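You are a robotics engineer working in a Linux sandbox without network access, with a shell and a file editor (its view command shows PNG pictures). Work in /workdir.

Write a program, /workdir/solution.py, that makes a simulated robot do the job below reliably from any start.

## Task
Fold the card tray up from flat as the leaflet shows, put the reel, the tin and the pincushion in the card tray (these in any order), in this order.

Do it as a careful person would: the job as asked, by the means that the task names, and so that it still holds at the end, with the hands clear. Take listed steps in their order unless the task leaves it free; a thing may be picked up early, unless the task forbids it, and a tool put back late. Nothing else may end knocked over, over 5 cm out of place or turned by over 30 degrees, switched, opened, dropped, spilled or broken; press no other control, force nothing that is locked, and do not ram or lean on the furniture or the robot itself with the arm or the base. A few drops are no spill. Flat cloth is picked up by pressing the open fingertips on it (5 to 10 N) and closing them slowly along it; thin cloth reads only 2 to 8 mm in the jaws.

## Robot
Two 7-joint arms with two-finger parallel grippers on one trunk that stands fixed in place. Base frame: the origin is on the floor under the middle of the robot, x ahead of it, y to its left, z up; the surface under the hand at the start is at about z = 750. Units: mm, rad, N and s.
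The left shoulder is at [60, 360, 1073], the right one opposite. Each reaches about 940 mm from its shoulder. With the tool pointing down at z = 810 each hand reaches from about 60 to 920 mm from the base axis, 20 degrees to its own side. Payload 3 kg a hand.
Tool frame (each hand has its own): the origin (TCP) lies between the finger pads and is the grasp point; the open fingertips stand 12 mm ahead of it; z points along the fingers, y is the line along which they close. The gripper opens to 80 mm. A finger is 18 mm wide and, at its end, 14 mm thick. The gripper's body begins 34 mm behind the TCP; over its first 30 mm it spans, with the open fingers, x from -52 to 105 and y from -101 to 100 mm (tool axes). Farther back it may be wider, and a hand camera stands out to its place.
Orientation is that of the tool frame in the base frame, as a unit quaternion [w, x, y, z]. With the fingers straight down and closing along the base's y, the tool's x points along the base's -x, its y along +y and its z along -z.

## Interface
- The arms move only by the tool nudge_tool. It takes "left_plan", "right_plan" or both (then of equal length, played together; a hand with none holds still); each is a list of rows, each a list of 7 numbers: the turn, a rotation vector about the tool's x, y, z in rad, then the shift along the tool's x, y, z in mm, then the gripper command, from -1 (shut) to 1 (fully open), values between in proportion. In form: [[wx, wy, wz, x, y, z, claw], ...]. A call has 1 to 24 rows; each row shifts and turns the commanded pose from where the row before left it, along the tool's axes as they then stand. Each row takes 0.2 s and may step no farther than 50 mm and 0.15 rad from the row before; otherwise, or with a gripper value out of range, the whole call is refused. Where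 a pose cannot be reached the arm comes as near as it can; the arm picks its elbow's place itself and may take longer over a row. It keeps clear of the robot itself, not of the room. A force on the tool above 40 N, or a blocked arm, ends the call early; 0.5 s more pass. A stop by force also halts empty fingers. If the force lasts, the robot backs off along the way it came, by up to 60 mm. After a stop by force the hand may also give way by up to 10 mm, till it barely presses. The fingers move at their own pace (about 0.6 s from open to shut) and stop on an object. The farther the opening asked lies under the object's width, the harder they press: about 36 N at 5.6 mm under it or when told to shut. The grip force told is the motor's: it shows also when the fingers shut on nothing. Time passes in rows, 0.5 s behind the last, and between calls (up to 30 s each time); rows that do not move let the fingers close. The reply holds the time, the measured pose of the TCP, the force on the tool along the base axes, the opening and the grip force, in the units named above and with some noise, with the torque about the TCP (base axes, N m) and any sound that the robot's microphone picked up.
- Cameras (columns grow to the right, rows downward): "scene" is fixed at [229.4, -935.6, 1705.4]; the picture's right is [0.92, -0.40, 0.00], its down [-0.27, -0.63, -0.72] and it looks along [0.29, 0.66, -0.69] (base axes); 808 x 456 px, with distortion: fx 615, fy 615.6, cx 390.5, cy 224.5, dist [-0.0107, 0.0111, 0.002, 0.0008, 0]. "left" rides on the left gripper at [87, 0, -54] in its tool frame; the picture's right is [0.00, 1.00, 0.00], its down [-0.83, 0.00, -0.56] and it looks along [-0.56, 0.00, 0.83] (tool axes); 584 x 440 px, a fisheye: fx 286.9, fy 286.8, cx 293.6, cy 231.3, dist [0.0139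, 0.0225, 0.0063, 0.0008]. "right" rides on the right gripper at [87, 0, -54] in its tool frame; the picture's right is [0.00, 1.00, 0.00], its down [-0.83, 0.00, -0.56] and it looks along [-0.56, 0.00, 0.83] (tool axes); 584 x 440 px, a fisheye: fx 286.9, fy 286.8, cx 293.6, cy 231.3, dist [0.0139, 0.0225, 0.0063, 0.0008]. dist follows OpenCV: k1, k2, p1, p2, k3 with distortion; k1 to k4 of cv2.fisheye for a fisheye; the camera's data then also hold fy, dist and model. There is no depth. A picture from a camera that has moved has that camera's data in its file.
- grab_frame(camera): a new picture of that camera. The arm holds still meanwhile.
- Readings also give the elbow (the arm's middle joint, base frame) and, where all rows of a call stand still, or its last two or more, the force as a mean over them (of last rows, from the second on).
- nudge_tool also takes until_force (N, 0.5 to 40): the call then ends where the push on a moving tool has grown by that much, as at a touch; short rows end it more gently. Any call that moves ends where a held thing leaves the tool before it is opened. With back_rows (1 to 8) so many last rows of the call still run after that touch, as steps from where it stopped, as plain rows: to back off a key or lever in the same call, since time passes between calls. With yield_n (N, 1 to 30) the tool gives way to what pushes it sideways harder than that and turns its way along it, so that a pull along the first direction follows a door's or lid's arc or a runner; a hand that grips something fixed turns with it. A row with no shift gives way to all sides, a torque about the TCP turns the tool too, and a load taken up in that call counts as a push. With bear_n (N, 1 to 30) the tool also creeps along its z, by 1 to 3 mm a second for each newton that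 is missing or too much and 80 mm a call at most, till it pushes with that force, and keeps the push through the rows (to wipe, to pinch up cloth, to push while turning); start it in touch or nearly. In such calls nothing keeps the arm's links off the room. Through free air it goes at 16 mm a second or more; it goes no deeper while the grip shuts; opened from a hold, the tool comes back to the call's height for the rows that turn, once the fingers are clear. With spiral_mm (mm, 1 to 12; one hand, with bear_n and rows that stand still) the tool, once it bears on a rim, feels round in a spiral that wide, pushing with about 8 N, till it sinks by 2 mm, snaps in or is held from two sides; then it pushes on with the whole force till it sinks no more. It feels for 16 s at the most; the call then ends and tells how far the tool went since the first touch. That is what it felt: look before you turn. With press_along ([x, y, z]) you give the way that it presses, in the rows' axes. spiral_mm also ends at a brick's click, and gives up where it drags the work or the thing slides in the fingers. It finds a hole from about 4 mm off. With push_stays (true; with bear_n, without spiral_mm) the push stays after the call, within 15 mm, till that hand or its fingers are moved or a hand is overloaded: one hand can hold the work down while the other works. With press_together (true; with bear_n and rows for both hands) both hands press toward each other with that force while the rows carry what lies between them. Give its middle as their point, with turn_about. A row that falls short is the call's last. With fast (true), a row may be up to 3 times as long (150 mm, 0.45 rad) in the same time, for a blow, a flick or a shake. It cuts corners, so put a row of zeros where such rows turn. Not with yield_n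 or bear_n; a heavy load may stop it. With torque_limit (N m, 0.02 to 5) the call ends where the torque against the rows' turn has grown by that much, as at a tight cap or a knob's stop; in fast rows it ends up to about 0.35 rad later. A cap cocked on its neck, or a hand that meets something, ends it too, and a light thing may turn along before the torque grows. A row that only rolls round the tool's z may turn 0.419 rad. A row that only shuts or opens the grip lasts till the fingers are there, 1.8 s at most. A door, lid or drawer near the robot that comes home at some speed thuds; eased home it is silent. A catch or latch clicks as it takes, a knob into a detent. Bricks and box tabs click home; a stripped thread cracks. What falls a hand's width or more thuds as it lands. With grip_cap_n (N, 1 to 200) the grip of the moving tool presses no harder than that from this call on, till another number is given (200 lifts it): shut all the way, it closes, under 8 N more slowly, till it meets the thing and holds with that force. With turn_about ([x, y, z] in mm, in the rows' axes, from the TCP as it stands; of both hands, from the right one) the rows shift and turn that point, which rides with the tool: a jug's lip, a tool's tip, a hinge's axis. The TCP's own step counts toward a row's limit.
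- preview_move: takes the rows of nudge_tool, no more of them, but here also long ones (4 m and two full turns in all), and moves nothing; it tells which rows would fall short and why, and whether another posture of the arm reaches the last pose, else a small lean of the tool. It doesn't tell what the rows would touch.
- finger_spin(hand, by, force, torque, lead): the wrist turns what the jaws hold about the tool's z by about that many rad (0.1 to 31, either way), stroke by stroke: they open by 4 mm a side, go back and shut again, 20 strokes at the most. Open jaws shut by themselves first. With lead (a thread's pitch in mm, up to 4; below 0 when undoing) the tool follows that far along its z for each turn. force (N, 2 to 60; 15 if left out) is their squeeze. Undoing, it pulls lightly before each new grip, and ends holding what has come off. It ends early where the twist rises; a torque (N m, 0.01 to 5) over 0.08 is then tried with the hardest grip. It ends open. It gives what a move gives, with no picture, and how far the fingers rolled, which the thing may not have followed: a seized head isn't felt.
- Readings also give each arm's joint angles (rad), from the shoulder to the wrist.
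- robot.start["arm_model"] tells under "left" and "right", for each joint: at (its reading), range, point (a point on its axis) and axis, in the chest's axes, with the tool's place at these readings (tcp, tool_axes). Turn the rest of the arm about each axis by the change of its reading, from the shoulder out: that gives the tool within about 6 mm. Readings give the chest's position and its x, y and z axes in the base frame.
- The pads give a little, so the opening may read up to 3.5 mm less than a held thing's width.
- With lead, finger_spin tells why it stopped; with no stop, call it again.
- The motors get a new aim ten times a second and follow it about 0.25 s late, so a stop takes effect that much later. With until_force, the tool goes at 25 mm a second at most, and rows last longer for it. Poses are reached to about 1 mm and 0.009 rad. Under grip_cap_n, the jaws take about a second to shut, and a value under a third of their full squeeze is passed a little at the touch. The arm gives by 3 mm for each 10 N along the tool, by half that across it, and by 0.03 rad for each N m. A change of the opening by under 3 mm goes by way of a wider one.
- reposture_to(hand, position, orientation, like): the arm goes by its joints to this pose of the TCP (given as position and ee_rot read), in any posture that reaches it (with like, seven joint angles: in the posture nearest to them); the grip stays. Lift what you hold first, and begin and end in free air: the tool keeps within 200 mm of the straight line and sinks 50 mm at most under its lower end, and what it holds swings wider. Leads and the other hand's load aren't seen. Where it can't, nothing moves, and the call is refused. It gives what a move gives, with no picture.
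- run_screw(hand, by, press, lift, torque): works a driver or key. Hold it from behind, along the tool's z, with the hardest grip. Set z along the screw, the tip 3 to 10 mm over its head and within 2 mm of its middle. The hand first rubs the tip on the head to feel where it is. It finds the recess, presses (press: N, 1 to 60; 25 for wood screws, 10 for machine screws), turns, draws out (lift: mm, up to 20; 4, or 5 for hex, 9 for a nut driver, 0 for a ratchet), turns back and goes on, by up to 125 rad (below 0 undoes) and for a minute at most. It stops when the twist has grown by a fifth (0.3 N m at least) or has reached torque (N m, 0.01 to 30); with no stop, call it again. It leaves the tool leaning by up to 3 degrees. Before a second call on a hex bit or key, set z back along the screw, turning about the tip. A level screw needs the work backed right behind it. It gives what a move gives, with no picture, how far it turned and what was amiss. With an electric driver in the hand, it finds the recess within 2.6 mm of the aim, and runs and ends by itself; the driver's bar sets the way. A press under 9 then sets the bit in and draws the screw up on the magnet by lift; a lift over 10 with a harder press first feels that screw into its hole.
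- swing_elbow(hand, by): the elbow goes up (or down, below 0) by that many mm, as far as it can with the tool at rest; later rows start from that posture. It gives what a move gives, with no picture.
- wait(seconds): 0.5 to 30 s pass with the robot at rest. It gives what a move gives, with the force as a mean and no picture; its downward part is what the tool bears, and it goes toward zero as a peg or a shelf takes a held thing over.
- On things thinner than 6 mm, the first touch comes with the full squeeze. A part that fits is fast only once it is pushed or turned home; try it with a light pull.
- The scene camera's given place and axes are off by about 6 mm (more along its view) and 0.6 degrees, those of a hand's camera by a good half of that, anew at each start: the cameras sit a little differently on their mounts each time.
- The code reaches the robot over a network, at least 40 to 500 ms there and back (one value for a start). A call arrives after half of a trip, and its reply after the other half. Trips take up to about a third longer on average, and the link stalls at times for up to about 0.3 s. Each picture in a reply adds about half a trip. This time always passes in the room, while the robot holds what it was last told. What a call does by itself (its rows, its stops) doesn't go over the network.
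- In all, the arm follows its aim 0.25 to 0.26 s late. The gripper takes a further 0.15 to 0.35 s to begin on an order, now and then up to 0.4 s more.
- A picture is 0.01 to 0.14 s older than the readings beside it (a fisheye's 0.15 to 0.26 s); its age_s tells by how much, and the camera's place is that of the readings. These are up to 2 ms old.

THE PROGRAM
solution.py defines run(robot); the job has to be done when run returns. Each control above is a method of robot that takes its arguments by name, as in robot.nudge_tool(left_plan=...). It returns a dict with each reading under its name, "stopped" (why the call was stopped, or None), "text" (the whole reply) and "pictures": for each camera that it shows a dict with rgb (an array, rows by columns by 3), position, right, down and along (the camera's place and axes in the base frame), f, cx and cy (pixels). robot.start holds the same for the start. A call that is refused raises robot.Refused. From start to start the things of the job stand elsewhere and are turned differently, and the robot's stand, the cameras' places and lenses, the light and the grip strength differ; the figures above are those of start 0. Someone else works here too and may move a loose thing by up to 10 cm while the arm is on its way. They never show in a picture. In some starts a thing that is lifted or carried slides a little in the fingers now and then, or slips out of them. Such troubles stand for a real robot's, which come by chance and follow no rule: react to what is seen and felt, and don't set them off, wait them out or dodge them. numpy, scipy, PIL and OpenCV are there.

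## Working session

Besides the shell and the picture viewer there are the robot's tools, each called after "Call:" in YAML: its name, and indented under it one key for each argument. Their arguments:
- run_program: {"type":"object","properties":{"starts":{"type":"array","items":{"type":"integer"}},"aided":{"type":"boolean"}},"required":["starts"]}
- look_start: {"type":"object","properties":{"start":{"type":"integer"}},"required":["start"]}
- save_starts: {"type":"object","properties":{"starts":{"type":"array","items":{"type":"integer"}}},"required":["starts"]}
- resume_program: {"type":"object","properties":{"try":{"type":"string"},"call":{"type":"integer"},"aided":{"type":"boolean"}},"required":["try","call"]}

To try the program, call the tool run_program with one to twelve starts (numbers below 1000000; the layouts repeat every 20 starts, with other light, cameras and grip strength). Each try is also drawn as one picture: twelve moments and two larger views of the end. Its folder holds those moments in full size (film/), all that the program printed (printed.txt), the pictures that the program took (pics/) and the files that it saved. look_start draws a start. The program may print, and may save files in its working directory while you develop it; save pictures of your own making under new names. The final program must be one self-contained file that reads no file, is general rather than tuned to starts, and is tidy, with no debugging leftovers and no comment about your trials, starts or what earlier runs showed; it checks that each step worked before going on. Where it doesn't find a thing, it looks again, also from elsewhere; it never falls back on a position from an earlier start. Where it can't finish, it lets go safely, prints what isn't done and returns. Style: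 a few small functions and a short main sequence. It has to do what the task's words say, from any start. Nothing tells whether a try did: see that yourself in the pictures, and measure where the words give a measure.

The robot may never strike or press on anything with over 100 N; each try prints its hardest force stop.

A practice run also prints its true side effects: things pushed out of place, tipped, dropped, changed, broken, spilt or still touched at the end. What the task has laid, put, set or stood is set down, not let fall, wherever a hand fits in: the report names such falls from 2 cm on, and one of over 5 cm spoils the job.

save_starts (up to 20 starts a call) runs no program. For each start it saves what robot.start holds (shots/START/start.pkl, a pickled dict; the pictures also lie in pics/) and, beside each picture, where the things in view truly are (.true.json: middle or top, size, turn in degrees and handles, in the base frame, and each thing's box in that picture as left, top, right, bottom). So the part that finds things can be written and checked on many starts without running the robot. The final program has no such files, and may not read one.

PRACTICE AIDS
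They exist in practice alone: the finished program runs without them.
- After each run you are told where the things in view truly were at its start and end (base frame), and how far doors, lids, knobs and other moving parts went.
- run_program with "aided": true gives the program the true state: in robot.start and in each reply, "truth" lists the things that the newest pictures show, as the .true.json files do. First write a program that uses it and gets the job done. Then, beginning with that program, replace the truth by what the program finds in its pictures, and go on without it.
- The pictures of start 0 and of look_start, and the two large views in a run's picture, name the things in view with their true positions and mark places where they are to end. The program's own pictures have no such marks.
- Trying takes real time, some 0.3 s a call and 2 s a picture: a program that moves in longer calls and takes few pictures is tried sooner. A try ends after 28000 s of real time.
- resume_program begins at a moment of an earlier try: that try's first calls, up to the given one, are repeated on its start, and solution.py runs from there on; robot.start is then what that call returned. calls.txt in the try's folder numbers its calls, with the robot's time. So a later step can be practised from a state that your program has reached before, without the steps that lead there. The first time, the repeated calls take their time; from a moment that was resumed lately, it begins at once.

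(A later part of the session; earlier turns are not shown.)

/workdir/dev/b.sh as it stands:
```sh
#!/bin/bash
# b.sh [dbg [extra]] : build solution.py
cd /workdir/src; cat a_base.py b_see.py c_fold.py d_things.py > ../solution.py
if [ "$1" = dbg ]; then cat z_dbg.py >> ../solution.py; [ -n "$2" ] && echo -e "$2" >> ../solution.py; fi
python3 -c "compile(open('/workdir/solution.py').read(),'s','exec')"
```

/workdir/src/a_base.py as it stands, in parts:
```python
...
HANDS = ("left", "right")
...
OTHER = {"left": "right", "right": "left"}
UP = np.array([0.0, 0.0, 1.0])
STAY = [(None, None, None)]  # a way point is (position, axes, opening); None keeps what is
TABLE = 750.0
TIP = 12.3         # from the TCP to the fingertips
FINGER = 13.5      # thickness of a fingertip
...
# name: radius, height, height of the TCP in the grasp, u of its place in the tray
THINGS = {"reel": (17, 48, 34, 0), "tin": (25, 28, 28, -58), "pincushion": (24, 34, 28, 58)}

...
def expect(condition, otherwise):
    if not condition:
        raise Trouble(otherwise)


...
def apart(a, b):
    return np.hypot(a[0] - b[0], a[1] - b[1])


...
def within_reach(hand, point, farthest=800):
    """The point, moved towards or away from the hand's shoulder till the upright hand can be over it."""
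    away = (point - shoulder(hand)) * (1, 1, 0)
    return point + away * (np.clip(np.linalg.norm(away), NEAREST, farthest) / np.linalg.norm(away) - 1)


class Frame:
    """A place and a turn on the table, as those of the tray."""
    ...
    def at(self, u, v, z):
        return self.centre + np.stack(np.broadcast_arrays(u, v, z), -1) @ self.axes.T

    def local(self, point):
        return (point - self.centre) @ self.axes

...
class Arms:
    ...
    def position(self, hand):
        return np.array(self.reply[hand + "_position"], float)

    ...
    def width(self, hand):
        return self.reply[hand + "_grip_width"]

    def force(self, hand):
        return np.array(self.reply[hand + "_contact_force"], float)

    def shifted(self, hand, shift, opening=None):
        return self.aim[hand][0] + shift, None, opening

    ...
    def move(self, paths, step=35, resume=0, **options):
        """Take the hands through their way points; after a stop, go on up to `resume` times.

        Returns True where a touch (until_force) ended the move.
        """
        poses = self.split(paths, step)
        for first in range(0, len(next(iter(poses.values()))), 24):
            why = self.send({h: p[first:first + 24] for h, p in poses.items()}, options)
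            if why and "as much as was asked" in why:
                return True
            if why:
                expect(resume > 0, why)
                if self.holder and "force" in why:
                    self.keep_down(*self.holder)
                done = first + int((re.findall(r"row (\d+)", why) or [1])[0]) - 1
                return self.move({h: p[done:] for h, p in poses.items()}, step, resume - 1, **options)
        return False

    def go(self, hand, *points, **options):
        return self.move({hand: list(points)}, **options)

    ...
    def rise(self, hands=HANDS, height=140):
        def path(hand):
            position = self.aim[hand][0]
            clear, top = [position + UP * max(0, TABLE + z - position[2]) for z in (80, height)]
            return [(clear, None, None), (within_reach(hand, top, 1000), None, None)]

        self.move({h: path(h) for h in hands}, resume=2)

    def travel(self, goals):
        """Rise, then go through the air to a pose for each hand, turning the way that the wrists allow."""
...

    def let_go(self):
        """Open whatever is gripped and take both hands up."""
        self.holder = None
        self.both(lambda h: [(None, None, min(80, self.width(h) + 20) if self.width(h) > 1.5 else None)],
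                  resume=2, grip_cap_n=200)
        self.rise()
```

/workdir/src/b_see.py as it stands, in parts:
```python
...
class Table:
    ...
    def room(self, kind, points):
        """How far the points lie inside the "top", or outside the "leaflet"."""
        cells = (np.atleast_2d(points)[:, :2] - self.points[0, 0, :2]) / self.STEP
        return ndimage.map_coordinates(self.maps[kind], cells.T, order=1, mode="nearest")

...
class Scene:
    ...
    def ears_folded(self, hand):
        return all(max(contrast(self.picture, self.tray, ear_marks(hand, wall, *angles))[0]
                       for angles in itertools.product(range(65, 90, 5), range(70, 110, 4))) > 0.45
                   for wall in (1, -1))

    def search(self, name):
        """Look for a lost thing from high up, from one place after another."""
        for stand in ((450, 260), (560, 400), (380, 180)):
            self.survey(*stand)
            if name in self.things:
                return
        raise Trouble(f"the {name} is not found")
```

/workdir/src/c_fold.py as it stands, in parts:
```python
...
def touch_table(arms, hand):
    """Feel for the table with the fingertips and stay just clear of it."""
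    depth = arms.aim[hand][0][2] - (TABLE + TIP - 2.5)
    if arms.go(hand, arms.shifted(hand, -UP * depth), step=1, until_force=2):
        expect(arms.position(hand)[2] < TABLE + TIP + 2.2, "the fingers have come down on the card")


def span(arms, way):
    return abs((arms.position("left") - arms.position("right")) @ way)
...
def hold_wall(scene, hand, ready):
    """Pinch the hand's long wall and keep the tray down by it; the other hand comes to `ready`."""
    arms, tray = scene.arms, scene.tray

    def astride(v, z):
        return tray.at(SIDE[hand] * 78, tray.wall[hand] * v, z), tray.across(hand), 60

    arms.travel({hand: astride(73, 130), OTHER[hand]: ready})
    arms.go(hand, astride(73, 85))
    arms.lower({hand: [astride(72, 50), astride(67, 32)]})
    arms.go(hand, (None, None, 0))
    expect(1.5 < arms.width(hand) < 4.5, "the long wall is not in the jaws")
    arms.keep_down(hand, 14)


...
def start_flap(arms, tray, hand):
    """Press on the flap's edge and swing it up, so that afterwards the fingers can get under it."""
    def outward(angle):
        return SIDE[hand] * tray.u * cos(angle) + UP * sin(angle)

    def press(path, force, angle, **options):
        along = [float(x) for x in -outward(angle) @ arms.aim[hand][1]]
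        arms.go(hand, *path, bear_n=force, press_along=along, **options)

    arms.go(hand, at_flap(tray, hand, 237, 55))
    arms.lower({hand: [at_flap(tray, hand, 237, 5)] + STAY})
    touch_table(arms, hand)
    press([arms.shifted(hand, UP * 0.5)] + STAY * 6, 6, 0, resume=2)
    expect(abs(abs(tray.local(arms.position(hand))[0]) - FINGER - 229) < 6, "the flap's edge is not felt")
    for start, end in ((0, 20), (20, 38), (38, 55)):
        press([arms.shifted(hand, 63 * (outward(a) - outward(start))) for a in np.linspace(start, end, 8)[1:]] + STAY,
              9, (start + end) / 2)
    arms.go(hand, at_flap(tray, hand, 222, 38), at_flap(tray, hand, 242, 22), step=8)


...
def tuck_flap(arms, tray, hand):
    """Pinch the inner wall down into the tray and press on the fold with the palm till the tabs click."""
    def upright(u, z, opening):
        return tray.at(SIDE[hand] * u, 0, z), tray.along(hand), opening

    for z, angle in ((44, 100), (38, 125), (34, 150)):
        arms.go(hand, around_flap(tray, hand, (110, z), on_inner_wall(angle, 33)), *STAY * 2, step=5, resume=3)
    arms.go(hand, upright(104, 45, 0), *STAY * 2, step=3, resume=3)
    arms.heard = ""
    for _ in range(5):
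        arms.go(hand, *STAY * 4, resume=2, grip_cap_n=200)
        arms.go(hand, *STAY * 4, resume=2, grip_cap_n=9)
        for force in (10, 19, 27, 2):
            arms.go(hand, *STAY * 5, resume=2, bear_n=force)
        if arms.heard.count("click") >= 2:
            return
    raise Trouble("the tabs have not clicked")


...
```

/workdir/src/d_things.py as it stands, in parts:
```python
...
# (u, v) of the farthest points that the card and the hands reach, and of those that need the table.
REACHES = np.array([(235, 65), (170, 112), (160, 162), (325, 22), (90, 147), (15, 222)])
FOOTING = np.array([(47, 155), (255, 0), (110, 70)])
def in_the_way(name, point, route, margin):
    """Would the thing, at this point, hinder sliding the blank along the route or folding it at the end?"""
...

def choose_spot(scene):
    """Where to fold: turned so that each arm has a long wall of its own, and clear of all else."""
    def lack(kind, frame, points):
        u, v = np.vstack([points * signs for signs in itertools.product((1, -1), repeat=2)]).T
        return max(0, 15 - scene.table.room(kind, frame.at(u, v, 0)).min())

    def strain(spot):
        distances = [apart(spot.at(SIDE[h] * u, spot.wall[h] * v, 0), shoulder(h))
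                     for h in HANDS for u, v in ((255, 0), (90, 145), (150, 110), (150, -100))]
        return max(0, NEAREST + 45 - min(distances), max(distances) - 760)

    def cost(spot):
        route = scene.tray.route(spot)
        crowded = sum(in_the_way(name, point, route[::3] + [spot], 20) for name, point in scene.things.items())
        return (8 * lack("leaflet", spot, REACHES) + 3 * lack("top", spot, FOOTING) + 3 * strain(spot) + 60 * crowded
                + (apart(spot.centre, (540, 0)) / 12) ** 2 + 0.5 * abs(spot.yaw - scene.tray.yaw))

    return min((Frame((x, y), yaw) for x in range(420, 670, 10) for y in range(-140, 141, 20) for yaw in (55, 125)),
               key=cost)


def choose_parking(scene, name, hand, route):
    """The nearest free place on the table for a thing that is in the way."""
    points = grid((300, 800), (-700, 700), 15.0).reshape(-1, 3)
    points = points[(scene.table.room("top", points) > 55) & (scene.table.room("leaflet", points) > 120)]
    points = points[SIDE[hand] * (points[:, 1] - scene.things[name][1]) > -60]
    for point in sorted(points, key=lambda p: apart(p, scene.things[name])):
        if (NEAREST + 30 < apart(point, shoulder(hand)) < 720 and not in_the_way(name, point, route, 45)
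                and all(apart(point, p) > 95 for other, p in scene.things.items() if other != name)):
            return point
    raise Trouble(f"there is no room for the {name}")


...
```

```bash
cd /workdir; cut -c1-330 runs/049_start12/log.txt | grep -v -E "^(left|right|chest)" | head -150
```

```text
1 travel<look  l* p[ 281.4 -208.1  232.3] F[0.6 0.5 0.3] w67.8 e629 | r* p[ -0.8  -0.2 198.3] F[-0.2  0.3  0.7] w79.9 e645 
2 reposture right [-1.81, 0.15, 2.39, 2.55, -0.16, 0.7, 0.07] -> [0.55, -0.11, 0.04, 2.55, 0.0, 0.71, -0.04] err [ 0.3  0.3 -0.1] dt 4.7  clock: 517.9
stops so far: 1, the hardest at 40 N
3 reposture left [1.1, -0.49, -0.81, 2.67, -0.46, 0.88, 0.66] -> [0.31, -0.35, 0.01, 2.7, 0.0, 0.78, 0.32] err [-0.2 -0.8  0.3] dt 2.9  clock: 520.8
stops so far: 1, the hardest at 40 N
4 grab<look  l p[ 281.3 -207.1  230.3] F[-0.   0.6 -0.7] w67.8 e648 | r* p[  0.   -0.3 199.8] F[0.5 0.5 0.5] w79.9 e649 
5 LOOK right BW=85 FW=84 LBE=78 LFE=82 RBE=89 RFE=89 RIW=100 ROW=89 RWT=79
   FIT 15 [ 427.  -107.9] 126.5 0.66  err [4.9 1.4] -0.5
===== close_end ['left'] t 521.5 {}
6 travel<look  l p[ 276.7 -207.9  230.3] F[-0.2 -0.3 -0.2] w67.8 e648 | r* p[ -0.2  -0.9 199.9] F[0.1 0.3 0.3] w79.9 e649 
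7 grab<look  l p[ 276.8 -208.   230.3] F[-0.2  0.2 -0.6] w67.8 e648 | r* p[ -0.2  -0.8 199.8] F[ 0.  -0.3 -0.3] w79.9 e649 
8 LOOK right BW=85 FW=84 LBE=78 LFE=82 RBE=89 RFE=89 RIW=100 ROW=89 RWT=79
   FIT 15 [ 426.4 -108.4] 126.3 0.64  err [4.8 2.2] -0.7
9 travel<hold_wall  l* p[249.9  -0.4 138.2] F[-0.1  0.7  0.2] w0.0 e651 | r* p[-78.2  73.2 130.2] F[-0.5  0.3  0.1] w60.1 e648 
10 hold_wall<close_end  l p[250.   -0.3 138.3] F[-0.4  1.   0.2] w0.0 e651 | r* p[-77.2  74.   85.3] F[0.3 0.1 0.7] w60.1 e636 
11 lower<hold_wall {'until_force': 8} l p[249.9  -0.4 138.2] F[-0.1 -0.6  0.6] w0.0 e651 | r* p[-78.3  67.9  31.2] F[0.5 0.3 0.6] w60.1 e606 
12 hold_wall<close_end  l p[249.8  -0.5 138.2] F[ 0.4 -0.5  0.5] w0.0 e651 | r* p[-78.3  67.9  31.3] F[ 0.4 -0.5  0.9] w2.5 e606 
13 keep_down<hold_wall {'bear_n': 14, 'push_stays': True} l p[250.   -0.4 138.3] F[ 0.6 -0.3  0.3] w0.0 e651 | r* p[-78.3  67.7  31.2] F[ 1.1  2.9 14.3] w2.5 e606 
14 start_flap<close_end  l* p[251.5   0.3  67.8] F[ 0.  -0.3  0.3] w0.0 e635 | r p[-78.3  67.7  31.1] F[ 1.5  1.1 13.3] w2.5 e606 
15 lower<start_flap {'until_force': 8} l* p[251.   -0.8  18.2] F[-0.5 -0.9  0.2] w0.0 e607 | r p[-78.4  67.6  31. ] F[ 1.5  2.  12.9] w2.5 e606 
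16 touch_table<start_flap {'until_force': 2} l* p[250.7  -0.3  10.4] F[-0.2 -0.3  1.5] w0.0 e603 | r p[-78.4  67.5  30.9] F[ 1.3  2.  13.3] w2.5 e606 
17 press<start_flap {'bear_n': 6} l* p[240.6   0.8  10.3] F[5.8 0.5 0.7] w0.0 e597 | r p[-78.5  67.4  30.9] F[ 0.4  1.7 13.9] w2.5 e606 
18 press<start_flap {'bear_n': 9} l* p[225.5  -0.1  30.7] F[0.  0.4 0.5] w0.0 e609 | r p[-78.9  67.2  30.9] F[-0.5  1.9 12.9] w2.5 e606 
19 press<start_flap {'bear_n': 9} l* p[200.4  -0.1  39. ] F[-0.5  0.8  0. ] w0.0 e608 | r p[-78.7  67.2  30.8] F[ 0.8  0.1 13.7] w2.5 e604 
20 press<start_flap {'bear_n': 9} l* p[176.2   0.1  39.9] F[0.1 0.1 0.2] w0.0 e604 | r p[-78.5  67.2  30.7] F[ 0.5  1.5 14.3] w2.5 e604 
21 start_flap<close_end  l* p[254.6  -0.1  34.4] F[0.6 0.3 0.2] w0.0 e618 | r p[-78.4  67.1  30.6] F[-1.6  0.5 13.9] w2.5 e605 
22 raise_flap<close_end  l* p[240.5  -0.3  15.5] F[-0.4 -0.8 -0.1] w0.0 e602 | r p[-78.4  67.1  30.6] F[ 1.8  1.1 14.4] w2.5 e605 
23 raise_flap<close_end  l* p[118.6  -0.1 113.7] F[-0.2  0.4  0.5] w0.0 e622 | r p[-78.6  67.   30.4] F[-1.8  0.7 13.7] w2.8 e605 
24 raise_flap<close_end  l* p[ 87.1  -0.9 112. ] F[0.6 0.1 0. ] w0.0 e609 | r p[-78.4  67.   30.3] F[-1.6  0.3 12. ] w2.8 e605 
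25 raise_flap<close_end  l* p[112.3  -0.7  82.3] F[0.5 0.4 0. ] w59.9 e596 | r p[-78.3  66.9  30.2] F[ 0.7  1.7 12.6] w2.9 e605 
26 raise_flap<close_end  l* p[96.4 -1.3 71. ] F[ 0.2 -0.2 -0.1] w46.8 e582 | r p[-78.4  66.9  30.1] F[ 0.5  0.4 12.4] w2.9 e605 
27 tuck_flap<close_end  l* p[96.3  1.1 63.3] F[-0.4 -0.3  0.4] w41.9 e588 | r p[-78.2  66.7  30. ] F[ 1.   2.5 12.5] w2.9 e605 
28 tuck_flap<close_end  l* p[96.6  0.  55.4] F[0.  0.2 0.4] w34.9 e587 | r p[-78.3  66.7  30. ] F[ 0.9  1.3 12.9] w2.9 e605 
29 tuck_flap<close_end  l* p[100.3   0.1  48.5] F[ 0.7 -0.7  0.4] w23.9 e588 | r p[-78.3  66.7  29.9] F[-1.6  0.4 14.1] w2.9 e605 
30 tuck_flap<close_end  l* p[104.1   0.4  47.1] F[-2.3  0.4  2.3] w2.1 e586 | r p[-78.1  66.5  29.9] F[-1.2 -0.3 13.9] w2.9 e605 
31 tuck_flap<close_end {'grip_cap_n': 200} l* p[104.3   0.3  47. ] F[-2.   1.6  2.7] w2.1 e586 | r p[-78.1  66.5  29.8] F[-1.5 -1.  12.6] w2.9 e605 
32 tuck_flap<close_end {'grip_cap_n': 9} l* p[104.3   0.2  46.9] F[-1.9  0.1  3.4] w2.7 e586 | r p[-77.9  66.5  29.7] F[-1.   0.3 12.6] w2.9 e605 
33 tuck_flap<close_end {'bear_n': 10} l* p[103.7  -0.7  45.6] F[-1.3 -2.3  8.5] w2.7 e587 | r p[-78.1  66.   29.6] F[ 1.4 -2.9 12.4] w2.9 e606 
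34 tuck_flap<close_end {'bear_n': 19} l* p[103.7   0.3  37.5] F[-1.3 -0.7  9.7] w3.4 e578 | r p[-78.1  65.9  29.5] F[ 2.7 -1.9 14.6] w2.9 e604 
35 tuck_flap<close_end {'bear_n': 27} l* p[103.    1.1  21.6] F[-0.5  2.  12.2] w3.4 e570 | r p[-78.1  66.   29.4] F[ 1.9 -2.9 11.4] w2.9 e604 
36 tuck_flap<close_end {'bear_n': 2} l* p[104.3   1.1  21.7] F[-2.5  2.1  2.7] w3.4 e570 | r p[-78.2  66.2  29.3] F[ 3.3 -1.2 13.7] w2.3 e604 
37 tuck_flap<close_end {'grip_cap_n': 200} l* p[103.9   0.6  22.1] F[-2.8  0.9  0.6] w2.7 e570 | r p[-78.2  66.3  29.3] F[ 2.5 -1.5 13.9] w2.3 e604 
38 tuck_flap<close_end {'grip_cap_n': 9} l* p[104.1   0.6  22.1] F[-1.6  0.2  2.6] w2.7 e570 | r p[-78.2  66.3  29.3] F[ 1.9 -1.8 13.4] w2.3 e604 
39 tuck_flap<close_end {'bear_n': 10} l* p[103.5   0.3  21.2] F[-1.  -1.  11.7] w2.8 e571 | r p[-78.2  66.   29.3] F[ 3.1 -2.3 12.4] w2.7 e604 
40 tuck_flap<close_end {'bear_n': 19} l* p[103.6   0.9  18.9] F[ 1.3  2.6 17.3] w3.2 e569 | r p[-78.1  66.   29.2] F[-0.8 -2.5 15.2] w2.7 e604 
41 tuck_flap<close_end {'bear_n': 27} l* p[102.7   1.9  16.9] F[ 2.5  5.1 27.1] w2.9 e569 | r p[-78.1  66.   29.1] F[ 1.9 -2.9 14.4] w2.7 e604 
42 tuck_flap<close_end {'bear_n': 2} l* p[105.2   1.2  17.5] F[-1.6  2.5  2.4] w3.5 e569 | r p[-78.2  66.3  29.1] F[ 1.9 -1.8 11.8] w2.6 e604 
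43 tuck_flap<close_end {'grip_cap_n': 200} l* p[104.    0.9  17.3] F[-4.1  2.8  2.3] w2.9 e569 | r p[-78.3  66.5  28.9] F[ 2.3 -1.7 13.6] w2.6 e604 
44 tuck_flap<close_end {'grip_cap_n': 9} l* p[104.9   1.1  17.7] F[-1.9  1.9  3.8] w3.0 e570 | r p[-78.3  66.5  28.9] F[ 2.  -0.8 12.1] w2.6 e604 
45 tuck_flap<close_end {'bear_n': 10} l* p[103.9   0.8  16.8] F[-0.2  2.   8.9] w2.9 e567 | r p[-78.3  66.4  28.9] F[ 2.  -3.  14.4] w2.7 e604 
46 tuck_flap<close_end {'bear_n': 19} l* p[103.5   1.1  15.1] F[ 2.2  2.2 20.2] w2.9 e568 | r p[-78.2  66.2  28.9] F[-0.9 -2.8 14.5] w2.7 e604 
47 tuck_flap<close_end {'bear_n': 27} l* p[103.5   1.1  15. ] F[ 6.   1.4 26.2] w2.9 e568 | r p[-78.3  66.3  28.8] F[-0.3 -1.9 15. ] w2.7 e605 
48 tuck_flap<close_end {'bear_n': 2} l* p[104.5   1.2  15.9] F[-1.9  1.8  2.8] w3.0 e570 | r p[-78.2  66.6  28.7] F[-0.6 -2.2 13.1] w2.6 e604 
49 tuck_flap<close_end {'grip_cap_n': 200} l* p[103.8   1.   16. ] F[-3.5  3.   3.2] w2.8 e570 | r p[-78.2  66.7  28.7] F[ 0.1 -1.9 11.7] w2.6 e604 
50 tuck_flap<close_end {'grip_cap_n': 9} l* p[104.6   1.   15.9] F[-1.9  2.   2.8] w3.2 e567 | r p[-78.1  66.6  28.7] F[-1.1 -1.9 12.7] w2.6 e604 
51 tuck_flap<close_end {'bear_n': 10} l* p[103.8   1.   15.5] F[-1.3  1.9 10.5] w3.1 e567 | r p[-78.1  66.5  28.6] F[ 2.5 -3.3 13.6] w2.6 e606 
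52 tuck_flap<close_end {'bear_n': 19} l* p[103.8   1.   15.4] F[ 3.4  1.2 20.5] w3.1 e567 | r p[-78.1  66.5  28.5] F[ 1.7 -2.6 12.7] w2.6 e606 
53 tuck_flap<close_end {'bear_n': 27} l* p[103.7   1.   15.3] F[ 4.6  1.6 25.7] w3.1 e568 | r p[-78.1  66.5  28.4] F[ 2.7 -1.5 16.1] w2.6 e606 
54 tuck_flap<close_end {'bear_n': 2} l* p[104.8   0.8  15.5] F[-2.   1.7  1.5] w3.2 e567 | r p[-78.2  66.7  28.3] F[ 1.7 -1.2 13.9] w2.6 e606 
55 tuck_flap<close_end {'grip_cap_n': 200} l* p[104.    1.1  15.7] F[-4.5  2.1  2.4] w3.0 e567 | r p[-78.2  66.7  28.2] F[ 2.3 -1.7 11.8] w2.6 e606 
56 tuck_flap<close_end {'grip_cap_n': 9} l* p[104.7   1.2  15.6] F[-1.4  0.   2.8] w3.5 e567 | r p[-78.2  66.7  28.1] F[ 2.3 -1.2 14. ] w2.6 e606 
57 tuck_flap<close_end {'bear_n': 10} l* p[104.    1.1  15.2] F[-0.3  1.8 10.7] w3.4 e568 | r p[-78.3  66.5  28.1] F[ 2.  -3.1 12.8] w2.6 e606 
58 tuck_flap<close_end {'bear_n': 19} l* p[104.1   0.9  15.1] F[ 3.2  0.8 18.7] w3.4 e568 | r p[-78.3  66.5  28.1] F[ 2.  -2.1 14.1] w2.6 e606 
59 tuck_flap<close_end {'bear_n': 27} l* p[104.1   0.9  15. ] F[ 6.   2.2 28.4] w3.4 e566 | r p[-78.4  66.6  28.1] F[ 0.6 -2.6 13.4] w2.6 e606 
60 tuck_flap<close_end {'bear_n': 2} l* p[104.8   0.8  15.6] F[-1.3  2.3  1. ] w3.5 e567 | r p[-78.3  66.8  28.1] F[ 1.7 -2.  13.8] w2.6 e606 
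   TROUBLE the tabs have not clicked
61 let_go<let_go_safely {'grip_cap_n': 200} l* p[105.6   1.2  15.3] F[1.  0.2 2.2] w23.3 e567 | r* p[-78.5  67.6  25.2] F[0.9 0.6 6.3] w22.9 e603 
62 rise<let_go  l* p[103.4  -0.9 140.6] F[-0.1  0.5  0.5] w23.1 e624 | r* p[-76.9  67.2 134.8] F[-0.6 -0.1  0.4] w22.9 e643 
63 travel<look  l* p[ 281.9 -207.3  228.3] F[-0.2  1.  -0.3] w23.1 e646 | r* p[ -0.5   1.2 199.3] F[0.5 0.1 0.2] w79.6 e648 
64 grab<look  l p[ 281.9 -207.1  228.5] F[0.3 0.2 0.3] w23.1 e646 | r* p[ -0.3   1.2 199.2] F[0.4 0.2 0.4] w79.6 e647 
65 LOOK right BW=90 FW=91 LBE=73 LFE=82 RBE=89 RFE=89 RIW=100 ROW=89 RWT=78
   FIT 15 [ 423.1 -110.1] 123.2 0.55  err [5.1 2.5] -0.8
66 travel<hold_wall  l* p[251.5   2.7 137.3] F[-0.8  0.4 -0.9] w0.0 e650 | r* p[-78.5  73.7 129.9] F[ 0.5 -0.1 -0.4] w59.7 e648 
67 reposture left [1.25, -0.25, -0.45, 2.9, -0.23, 0.48, -1.54] -> [0.86, -0.23, 0.0, 2.9, 0.01, 0.47, -1.7] err [ 0.2 -0.3  0.1] dt 1.6  clock: 632.2
stops so far: 1, the hardest at 40 N
68 hold_wall<close_end  l p[251.1   3.  137.4] F[-0.3  0.1 -0.1] w0.0 e649 | r* p[-77.5  74.3  84.4] F[-0.1  1.1  0.7] w59.7 e634 
69 lower<hold_wall {'until_force': 8} l p[251.3   2.7 137.4] F[-0.4 -0.6  0.1] w0.0 e649 | r* p[-77.4  69.   31.8] F[-0.3  0.2  0.3] w59.7 e611 
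70 hold_wall<close_end  l p[251.3   2.7 137.3] F[ 0.   0.  -0.2] w0.0 e650 | r* p[-77.3  69.1  31.7] F[-0.1  0.3 -0.3] w2.8 e610 
71 keep_down<hold_wall {'bear_n': 14, 'push_stays': True} l p[251.5   2.7 137.4] F[ 0.2 -0.1 -0.3] w0.0 e650 | r* p[-77.4  68.8  31.6] F[ 1.5  2.  13.3] w2.8 e609 
72 start_flap<close_end  l* p[250.9   0.5  66.1] F[0.2 0.8 0. ] w0.0 e633 | r p[-77.6  68.7  31.6] F[ 1.8  1.5 12.4] w2.8 e608 
73 lower<start_flap {'until_force': 8} l* p[250.1  -0.7  17.8] F[ 0.4 -0.1 -0.4] w0.0 e606 | r p[-77.7  68.7  31.5] F[ 1.6  1.8 12.8] w2.8 e608 
74 touch_table<start_flap {'until_force': 2} l* p[250.4  -0.5  12.3] F[ 0.9 -0.3  0. ] w0.0 e601 | r p[-77.7  68.6  31.5] F[ 0.9  1.7 12.3] w2.8 e608 
75 press<start_flap {'bear_n': 6} l* p[236.4  -0.9  12.7] F[ 1.8 -0.1  0.4] w0.0 e600 | r p[-77.7  68.8  31.3] F[ 1.   0.6 12.7] w2.8 e608 
   TROUBLE the flap's edge is not felt
76 let_go<let_go_safely {'grip_cap_n': 200} l* p[235.2  -0.4  12.7] F[-0.  -0.2  0.2] w0.0 e603 | r* p[-77.8  69.4  26.3] F[0.1 0.4 0. ] w22.6 e604 
77 rise<let_go  l* p[233.4  -2.  140.8] F[-0.3  0.3 -0.1] w0.0 e650 | r* p[-78.5  70.  137.9] F[ 0.5 -0.7  0.2] w22.6 e647 
78 travel<look  l* p[ 292.  -192.4  229.7] F[ 0.3 -0.2  0.4] w0.0 e648 | r* p[ -0.4  -0.5 199.6] F[-1.1  0.1 -0.5] w79.9 e646 
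79 grab<look  l p[ 291.9 -192.2  229.5] F[-0.4  0.7  0.1] w0.0 e648 | r* p[  0.4   0.1 199.3] F[0.1 0.  0.2] w79.9 e646 
80 LOOK right BW=90 FW=91 LBE=73 LFE=82 RBE=89 RFE=89 RIW=100 ROW=89 RWT=78
   FIT 15 [ 421.4 -114.7] 122.5 0.55  err [5.2 2.1] -0.5
81 travel<hold_wall  l* p[250.8  -0.2 137.6] F[-0.5  0.2  0.7] w0.0 e648 | r* p[-78.4  73.5 129.7] F[-0.   0.5 -0.3] w60.3 e647 
82 hold_wall<close_end  l p[250.9  -0.1 137.7] F[-0.   0.5 -0.7] w0.0 e648 | r* p[-77.8  71.6  84.9] F[0.6 0.1 1. ] w60.3 e639 
83 lower<hold_wall {'until_force': 8} l p[251.   -0.2 137.7] F[-0.1  0.6  0.6] w0.0 e648 | r* p[-77.5  66.6  31.6] F[-0.4  0.6 -0.7] w60.3 e606 
84 hold_wall<close_end  l p[250.9  -0.3 137.6] F[-0.4 -0.6  0.4] w0.0 e648 | r* p[-77.6  66.6  31.4] F[-0.5 -1.5  0.7] w2.5 e606 
85 keep_down<hold_wall {'bear_n': 14, 'push_stays': True} l p[250.5  -0.1 137.8] F[-0.1 -0.3  0.1] w0.0 e649 | r* p[-77.6  66.2  31.4] F[ 0.7  2.3 13.9] w2.5 e607 
86 start_flap<close_end  l* p[249.2   0.7  66.4] F[ 0.2 -0.1 -0.6] w0.0 e634 | r p[-77.7  66.2  31.3] F[ 1.5  4.7 15.4] w2.5 e607 
87 lower<start_flap {'until_force': 8} l* p[250.7   0.1  18.8] F[ 0.5 -0.8  0.5] w0.0 e605 | r p[-77.7  66.   31.2] F[ 0.5  2.9 13.2] w2.5 e607 
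88 touch_table<start_flap {'until_force': 2} l* p[250.7   0.3  12.1] F[-0.4  0.1 -0.3] w0.0 e600 | r p[-77.7  65.9  31.2] F[-0.1  2.8 13.4] w2.5 e607 
89 press<start_flap {'bear_n': 6} l* p[236.9  -0.6  12.5] F[2.3 0.4 0.7] w0.0 e598 | r p[-77.7  65.7  31.1] F[-1.8  1.8 12.4] w2.5 e607 
90 press<start_flap {'bear_n': 9} l* p[231.4  -0.2  33. ] F[ 9.8 -2.5  0.8] w0.0 e612 | r p[-78.8  65.3  30.9] F[-4.4  2.2 13.1] w2.5 e607 
91 press<start_flap {'bear_n': 9} l* p[219.6  -0.3  50.6] F[ 7.2 -1.7  2.3] w0.0 e620 | r p[-78.9  65.2  30.8] F[-6.5  1.4 12.4] w2.8 e607 
92 press<start_flap {'bear_n': 9} l* p[204.3  -0.2  62.5] F[ 4.6 -0.7  3.8] w0.0 e620 | r p[-78.9  65.2  30.7] F[-5.5  2.  12.8] w2.8 e607 
93 start_flap<close_end  l* p[255.8  -0.2  34.9] F[-0.3 -0.1 -0.5] w0.0 e618 | r p[-78.2  65.2  30.7] F[-1.1  0.7 13.3] w2.6 e607 
94 raise_flap<close_end  l* p[239.    1.5  15.4] F[-0.5 -0.2 -0.3] w0.0 e604 | r p[-78.1  65.2  30.6] F[-1.6  0.2 13.8] w2.6 e607 
95 raise_flap<close_end  l* p[118.3   1.2 112.4] F[ 1.3 -0.5  1.8] w0.0 e621 | r p[-77.9  65.5  30.4] F[-1.6  1.8 12.6] w2.8 e607 
96 raise_flap<close_end  l* p[ 85.9   0.4 111.7] F[0.5 0.5 2.7] w0.0 e610 | r p[-77.7  65.3  30.4] F[-2.7 -0.4 11.5] w2.3 e607 
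97 raise_flap<close_end  l* p[112.3  -0.8  83.3] F[-0.3  0.2  2. ] w60.2 e592 | r p[-77.5  65.3  30.3] F[-1.5  2.  12.6] w2.3 e607 
98 raise_flap<close_end  l* p[95.2 -0.1 70.5] F[-0.1 -0.4  2.5] w47.7 e581 | r p[-77.4  65.3  30.2] F[ 0.3 -0.1  9.9] w2.3 e606 
99 tuck_flap<close_end  l* p[94.7  0.  63.9] F[-0.4 -1.3  2.2] w41.9 e582 | r p[-77.5  65.2  30.1] F[ 0.7  3.1 13.3] w2.3 e606 
100 tuck_flap<close_end  l* p[95.5  0.5 55.4] F[-1.4  0.1  1.9] w35.1 e586 | r p[-77.4  65.1  30.1] F[ 2.3  1.7 11.8] w2.3 e606 
101 tuck_flap<close_end  l* p[98.2  0.7 48.8] F[-2.1  1.2  3.1] w24.9 e588 | r p[-77.4  65.   30. ] F[-0.4  0.4 12.7] w2.7 e606 
102 tuck_flap<close_end  l* p[99.   0.8 47.7] F[-8.   0.   4.5] w15.5 e585 | r p[-76.4  64.8  29.7] F[ 3.   1.2 16. ] w2.7 e609 
103 tuck_flap<close_end {'grip_cap_n': 200} l* p[99.3  0.8 47.7] F[-7.3  2.4  2.7] w15.6 e585 | r p[-76.2  64.8  29.6] F[ 1.7  0.  14.5] w2.7 e609 
104 tuck_flap<close_end {'grip_cap_n': 9} l* p[99.3  0.8 47.8] F[-6.1  1.8  7.3] w16.2 e584 | r p[-76.2  64.8  29.5] F[ 6.1  0.  11. ] w2.5 e609 
105 tuck_flap<close_end {'bear_n': 10} l* p[99.3  0.8 47.8] F[-6.6  2.1  9. ] w16.2 e584 | r p[-76.2  64.7  29.4] F[ 5.   1.3 15.6] w2.6 e609 
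106 tuck_flap<close_end {'bear_n': 19} l* p[99.   0.3 46.1] F[-5.2  1.4 15.8] w16.6 e584 | r p[-76.2  64.7  29.2] F[ 2.5 -0.6 15.7] w2.6 e609 
107 tuck_flap<close_end {'bear_n': 27} l* p[97.6 -0.  37.6] F[-7.4  0.1 16.8] w18.8 e579 | r p[-76.1  64.7  29. ] F[ 1.8  0.6 14.7] w2.6 e609 
108 tuck_flap<close_end {'bear_n': 2} l* p[99.4  0.8 37.9] F[-8.9  0.8  4.7] w18.1 e578 | r p[-75.2  64.5  29.1] F[ 4.7  0.2 14.1] w2.6 e609 
109 tuck_flap<close_end {'grip_cap_n': 200} l* p[102.6   0.5  38.2] F[0.3 1.  7.8] w8.9 e579 | r p[-75.5  64.6  29.1] F[ 4.6  0.4 15.2] w2.6 e609 
110 tuck_flap<close_end {'grip_cap_n': 9} l* p[102.4   0.4  38.2] F[-0.1  1.6  6.3] w9.3 e579 | r p[-75.6  64.6  29. ] F[ 6.7  0.6 15.6] w2.6 e605 
111 tuck_flap<close_end {'bear_n': 10} l* p[102.2   0.5  37.4] F[-0.1  1.2  7.9] w9.4 e582 | r p[-75.7  64.6  28.9] F[ 4.3  1.3 15.3] w2.6 e605 
112 tuck_flap<close_end {'bear_n': 19} l* p[102.4   0.2  29.5] F[-0.8 -0.5  9.7] w9.6 e578 | r p[-76.2  65.   28.4] F[ 6.  -0.5 12.1] w2.6 e605 ['heard: click, click']
113 tuck_flap<close_end {'bear_n': 27} l* p[102.2  -0.   27.1] F[ 5.   2.4 26.1] w9.6 e573 | r p[-76.2  64.9  28.3] F[ 5.3  0.7 15.4] w2.6 e604 
114 tuck_flap<close_end {'bear_n': 2} l* p[102.2  -0.   27.2] F[-1.4 -0.8  2.8] w9.6 e573 | r p[-76.3  64.9  28.2] F[ 3.3 -0.3 13.6] w2.6 e604 
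115 let_go<close_end {'grip_cap_n': 200} l* p[103.7   0.4  27.2] F[ 0.5 -0.5  0.3] w29.5 e574 | r* p[-76.5  66.3  25.1] F[-0.5  0.7  3.9] w22.7 e607 ['stopped in row 1 (right hand): the force on the tool passed its limit at 40 N (the readings are from after the stop); the commanded pose is now the measured one']
116 let_go<close_end {'grip_cap_n': 200} l* p[103.1  -0.6  27.2] F[-0.2  2.1  3.1] w29.5 e572 | r* p[-76.9  64.4  27.2] F[ 0.2  0.2 -0.4] w22.7 e605 
117 rise<let_go  l* p[102.9  -2.  139.6] F[-0.1 -1.  -0.7] w29.5 e621 | r* p[-75.8  66.1 140.1] F[ 0.2 -0.7 -0.5] w22.7 e650 
118 travel<look  l* p[ 293.9 -187.1  230.2] F[ 0.8 -0.4 -0.2] w29.5 e646 | r* p[  0.7  -0.4 199.7] F[ 0.1  0.1 -0.5] w80.0 e649 
119 grab<look  l p[ 293.8 -186.9  230.1] F[ 0.  -0.1  0.8] w29.5 e643 | r* p[  1.   -0.2 199.6] F[-1.4  1.   0.2] w80.0 e649 
120 LOOK right BW=84 FW=89 LBE=89 LFE=89 LIW=92 LOW=89 LWT=86 RBE=89 RFE=89? RIW=100 ROW=89 RWT=78
   FIT 15 [ 420.6 -113.1] 122.6 0.77  err [4.3 1.3] -0.4
```

```bash
cd /workdir; grep -h "EARS" runs/04[6-8]*/log.txt; python3 - <<'E'
p='src/a_base.py'; s=open(p).read()
old=s[s.index("    def let_go(self):"):]
new='''    def let_go(self):
        """Open the hands, draw them back from what they push on and take them up; the holder goes last."""
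        groups = [[OTHER[self.holder[0]]], [self.holder[0]]] if self.holder else [HANDS]
        self.holder = None
        for hands in groups:
            wider = {h: min(80, self.width(h) + 20) if self.width(h) > 1.5 else None for h in hands}
            self.move({h: [self.shifted(h, 0.25 * self.force(h)), (None, None, wider[h])] for h in hands},
                      resume=2, grip_cap_n=200)
            for _ in range(10):
                pushes = {h: self.force(h) * (1, 1, 0) for h in hands if apart(self.force(h), (0, 0)) > 2.5}
                if pushes:
                    self.move({h: [self.shifted(h, 10 * f / np.linalg.norm(f))] for h, f in pushes.items()}, resume=1)
            self.rise(hands)
'''
s=s.replace(old,new)
s=s.replace('''            if why and "as much as was asked" in why:
                return True''','''            if why and "until_force" in options and re.search("as much as was asked|passed its limit", why):
                return True''')
open(p,'w').write(s)

p='src/c_fold.py'; s=open(p).read()
s=s.replace('''        expect(arms.position(hand)[2] < TABLE + TIP + 2.2, "the fingers have come down on the card")
''','''        expect(arms.position(hand)[2] < TABLE + TIP + 2.2, "the fingers have come down on the card")
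    else:  # the fingers are beyond the table's edge
        arms.go(hand, arms.shifted(hand, UP * (TABLE + TIP + 0.3 - arms.position(hand)[2])))
''')
s=s.replace('''    arms.travel({hand: astride(73, 130), OTHER[hand]: ready})''','''    arms.travel({hand: astride(73, 130), OTHER[hand]: (within_reach(OTHER[hand], ready[0]), *ready[1:])})''')
s=s.replace('''        arms.go(hand, *path, bear_n=force, press_along=along, **options)

''','''        arms.go(hand, *path, bear_n=force, press_along=along, **options)
        return arms.force(hand) @ outward(angle)

''')
s=s.replace('''    press([arms.shifted(hand, UP * 0.5)] + STAY * 6, 6, 0, resume=2)
    expect(abs(abs(tray.local(arms.position(hand))[0]) - FINGER - 229) < 6, "the flap's edge is not felt")
    for start, end in ((0, 20), (20, 38), (38, 55)):
        press([arms.shifted(hand, 63 * (outward(a) - outward(start))) for a in np.linspace(start, end, 8)[1:]] + STAY,
              9, (start + end) / 2)
''','''    if press([arms.shifted(hand, UP * 0.5)] + STAY * 6, 6, 0, resume=2) < 3:
        press(STAY * 4, 6, 0, resume=2)
    expect(abs(abs(tray.local(arms.position(hand))[0]) - FINGER - 229) < 8, "the flap's edge is not felt")
    for start, end in ((0, 20), (20, 38), (38, 55)):
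        arc = [arms.shifted(hand, 63 * (outward(a) - outward(start))) for a in np.linspace(start, end, 8)[1:]]
        expect(press(arc + STAY, 9, (start + end) / 2) > 2.5 or start, "the flap has slipped off the fingers")
''')
s=s.replace('''    arms.heard = ""
    for _ in range(5):''','''    expect(arms.width(hand) > 6, "the flap is not between the fingers")
    arms.heard = ""
    for _ in range(5):''')
open(p,'w').write(s)

p='src/d_things.py'; s=open(p).read()
old=s[s.index("def choose_spot(scene):"):s.index("def choose_parking(")]
new='''def choose_spot(scene):
    """Where to fold: clear of all else, and so placed and turned that each arm has a long wall of its own."""
    def lack(kind, frame, points):
        u, v = np.vstack([points * signs for signs in itertools.product((1, -1), repeat=2)]).T
        return max(0, 14 - scene.table.room(kind, frame.at(u, v, 0)).min())

    def cost(spot):
        route = scene.tray.route(spot)
        crowded = sum(in_the_way(name, point, route[::3] + [spot], 20) for name, point in scene.things.items())
        return (8 * lack("leaflet", spot, REACHES) + 3 * lack("top", spot, FOOTING) + 60 * crowded
                + ((spot.centre[0] - 540) / 12) ** 2 + 0.5 * abs(spot.yaw - scene.tray.yaw))

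    return min((Frame((x, y), yaw) for x in range(420, 665, 5) for y, yaw in ((45, 55), (-45, 125))), key=cost)


'''
s=s.replace(old,new)
s=s.replace("REACHES = np.array([(235, 65), (170, 112), (160, 162), (325, 22), (90, 147), (15, 222)])","REACHES = np.array([(235, 65), (170, 112), (160, 145), (325, 5), (90, 147), (15, 222)])")
open(p,'w').write(s)
p='src/a_base.py'; s=open(p).read()
s=s.replace('"tin": (25, 28, 28, -58), "pincushion": (24, 34, 28, 58)','"tin": (25, 28, 26, -58), "pincushion": (24, 34, 23, 58)')
open(p,'w').write(s)
E
dev/b.sh dbg; python3 dev/t1.py; grep -h "tuck_flap<close_end  l" runs/04[6-8]*/log.txt | awk 'NR%4==0' | cut -c1-150
```

```text
   EARS [[0.8799999952316284, 0.8299999833106995], [0.17000000178813934, 0.10999999940395355]]
   EARS [[0.949999988079071, 0.10000000149011612], [0.8700000047683716, 0.5699999928474426]]
   EARS [[0.9800000190734863, 0.09000000357627869], [0.8500000238418579, 0.5600000023841858]]
   EARS [[0.9700000286102295, 0.10999999940395355], [0.8600000143051147, 0.5400000214576721]]
   EARS [[0.9800000190734863, 0.10999999940395355], [0.8700000047683716, 0.550000011920929]]
   EARS [[0.9800000190734863, 0.07999999821186066], [0.8500000238418579, 0.550000011920929]]
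   EARS [[0.8500000238418579, 0.9800000190734863], [0.14000000059604645, 0.12999999523162842]]
   EARS [[1.0, 0.10000000149011612], [0.8500000238418579, 0.7099999785423279]]
   EARS [[0.7900000214576721, 0.8999999761581421], [0.07000000029802322, 0.12999999523162842]]
   EARS [[1.0, 0.8199999928474426], [0.8399999737739563, 0.8700000047683716]]
   EARS [[0.44, 0.65], [0.12, 0.15]]
   EARS [[0.5, 0.68], [0.07, 0.17]]
   EARS [[0.78, 0.77], [0.58, 0.56]]
   EARS [[0.82, 0.96], [0.03, 0.11]]
   EARS [[0.95, 0.84], [0.9, 0.91]]
   EARS [[0.82, 1.0], [0.13, 0.26]]
   EARS [[1.0, 1.0], [0.87, 1.0]]
0 blank [560. -32.] 78 spot [555. -45.] 125 0.5s
1 blank [512. 108.] 88 spot [475. -45.] 125 park reel [ 420. -400.] park tin [ 510. -355.] 0.5s
2 blank [544.  44.] 120 spot [580. -45.] 125 park reel [ 705. -400.] park tin [ 510. -310.] 0.5s
3 blank [688. -68.] 98 spot [650.  45.] 55 park pincushion [765. 380.] 0.5s
4 blank [560.  60.] 70 spot [540.  45.] 55 park reel [ 480. -325.] 0.5s
5 blank [620.  16.] 74 spot [560.  45.] 55 park reel [ 600. -355.] park pincushion [465. 275.] 0.4s
6 blank [ 564. -180.] 82 spot [555.  45.] 55 park reel [ 405. -520.] park pincushion [495. 320.] 0.5s
7 blank [612.   4.] 110 spot [605. -45.] 125 park reel [ 510. -370.] park tin [ 645. -355.] 0.4s
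8 blank [540.  28.] 100 spot [575.  45.] 55 park reel [ 720. -310.] 0.4s
9 blank [652. -36.] 34 spot [605.  45.] 55 park reel [ 690. -325.] 0.4s
10 blank [560. -12.] 130 spot [540.  45.] 55 park reel [ 420. -340.] 0.4s
11 blank [528.  68.] 74 spot [570.  45.] 55 0.4s
12 blank [468. -28.] 62 spot [445. -45.] 125 park reel [ 465. -430.] park tin [ 600. -355.] 0.4s
13 blank [436.  52.] 64 spot [450.  45.] 55 0.4s
14 blank [572. -28.] 134 spot [560. -45.] 125 park reel [ 585. -400.] 0.5s
15 blank [636. 184.] 132 spot [615. -45.] 125 park reel [ 510. -355.] park tin [ 645. -355.] 0.5s
16 blank [736. -20.] 96 spot [660. -45.] 125 park tin [ 750. -385.] 0.5s
17 blank [644.  60.] 60 spot [560.  45.] 55 0.5s
18 blank [452.  72.] 98 spot [545. -45.] 125 park reel [ 660. -400.] park tin [ 555. -355.] 0.5s
19 blank [464.  60.] 110 spot [435. -45.] 125 park reel [ 480. -415.] park pincushion [480. 365.] 0.5s
222 tuck_flap<close_end  l* p[101.3   0.3  46. ] F[-3.2 -1.5  3.5] w15.7 e512 | r p[-105.4   -1.3   69.3] F[0.4 0.1 9.8] w47.1 e571 
261 tuck_flap<close_end  l p[78.4 64.3 33. ] F[ 1.5  1.5 13.4] w2.6 e540 | r* p[-98.6  -0.2  48.9] F[2.  1.1 3.3] w24.0 e560 
253 tuck_flap<close_end  l p[105.7   0.4  69.5] F[ 0.4 -0.1  9.8] w47.6 e587 | r* p[-98.7  -0.   47.2] F[2.2 0.4 1.4] w24.3 e569 
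229 tuck_flap<close_end  l p[104.3  -0.7  69. ] F[ 1.4 -0.2 10.4] w46.8 e562 | r* p[-96.9  -0.2  54.4] F[ 0.1 -0.5  2.1] w34.3 e498 
274 tuck_flap<close_end  l* p[97.5 -0.1 55. ] F[ 0.9 -0.4  3.7] w35.6 e557 | r p[-80.   66.8  31.2] F[-0.8 -1.  11.8] w2.4 e536 
182 tuck_flap<close_end  l* p[95.8  0.3 63.5] F[0.  0.1 1.7] w42.5 e511 | r p[-106.4    0.1   68.6] F[-0.6 -0.4  9.8] w47.8 e569 
215 tuck_flap<close_end  l p[80.3 65.8 30.8] F[ 1.2  0.6 13.2] w2.8 e549 | r* p[-95.    0.7  64.3] F[ 0.1 -0.8  2.1] w42.7 e564 
```

```bash
cd /workdir; sed -i 's/range(70, 110, 4))) > 0.45/range(70, 110, 4))) > 0.37/' src/b_see.py; dev/b.sh dbg; cat > dev/sum.sh <<'E'
#!/bin/bash
# sum.sh RUN : short account of each start
for d in /workdir/runs/$1_start*; do echo "## $d"; grep -E "=====|TROUBLE|out of reach|stopped in|refused|thud|EARS" $d/log.txt | sed -E 's/\{.reel.*\}//; s/ l\*? p\[.*e[0-9]+ \[/ [/' | cut -c1-210; done
E
chmod +x dev/sum.sh
```

```text
(no output)
```

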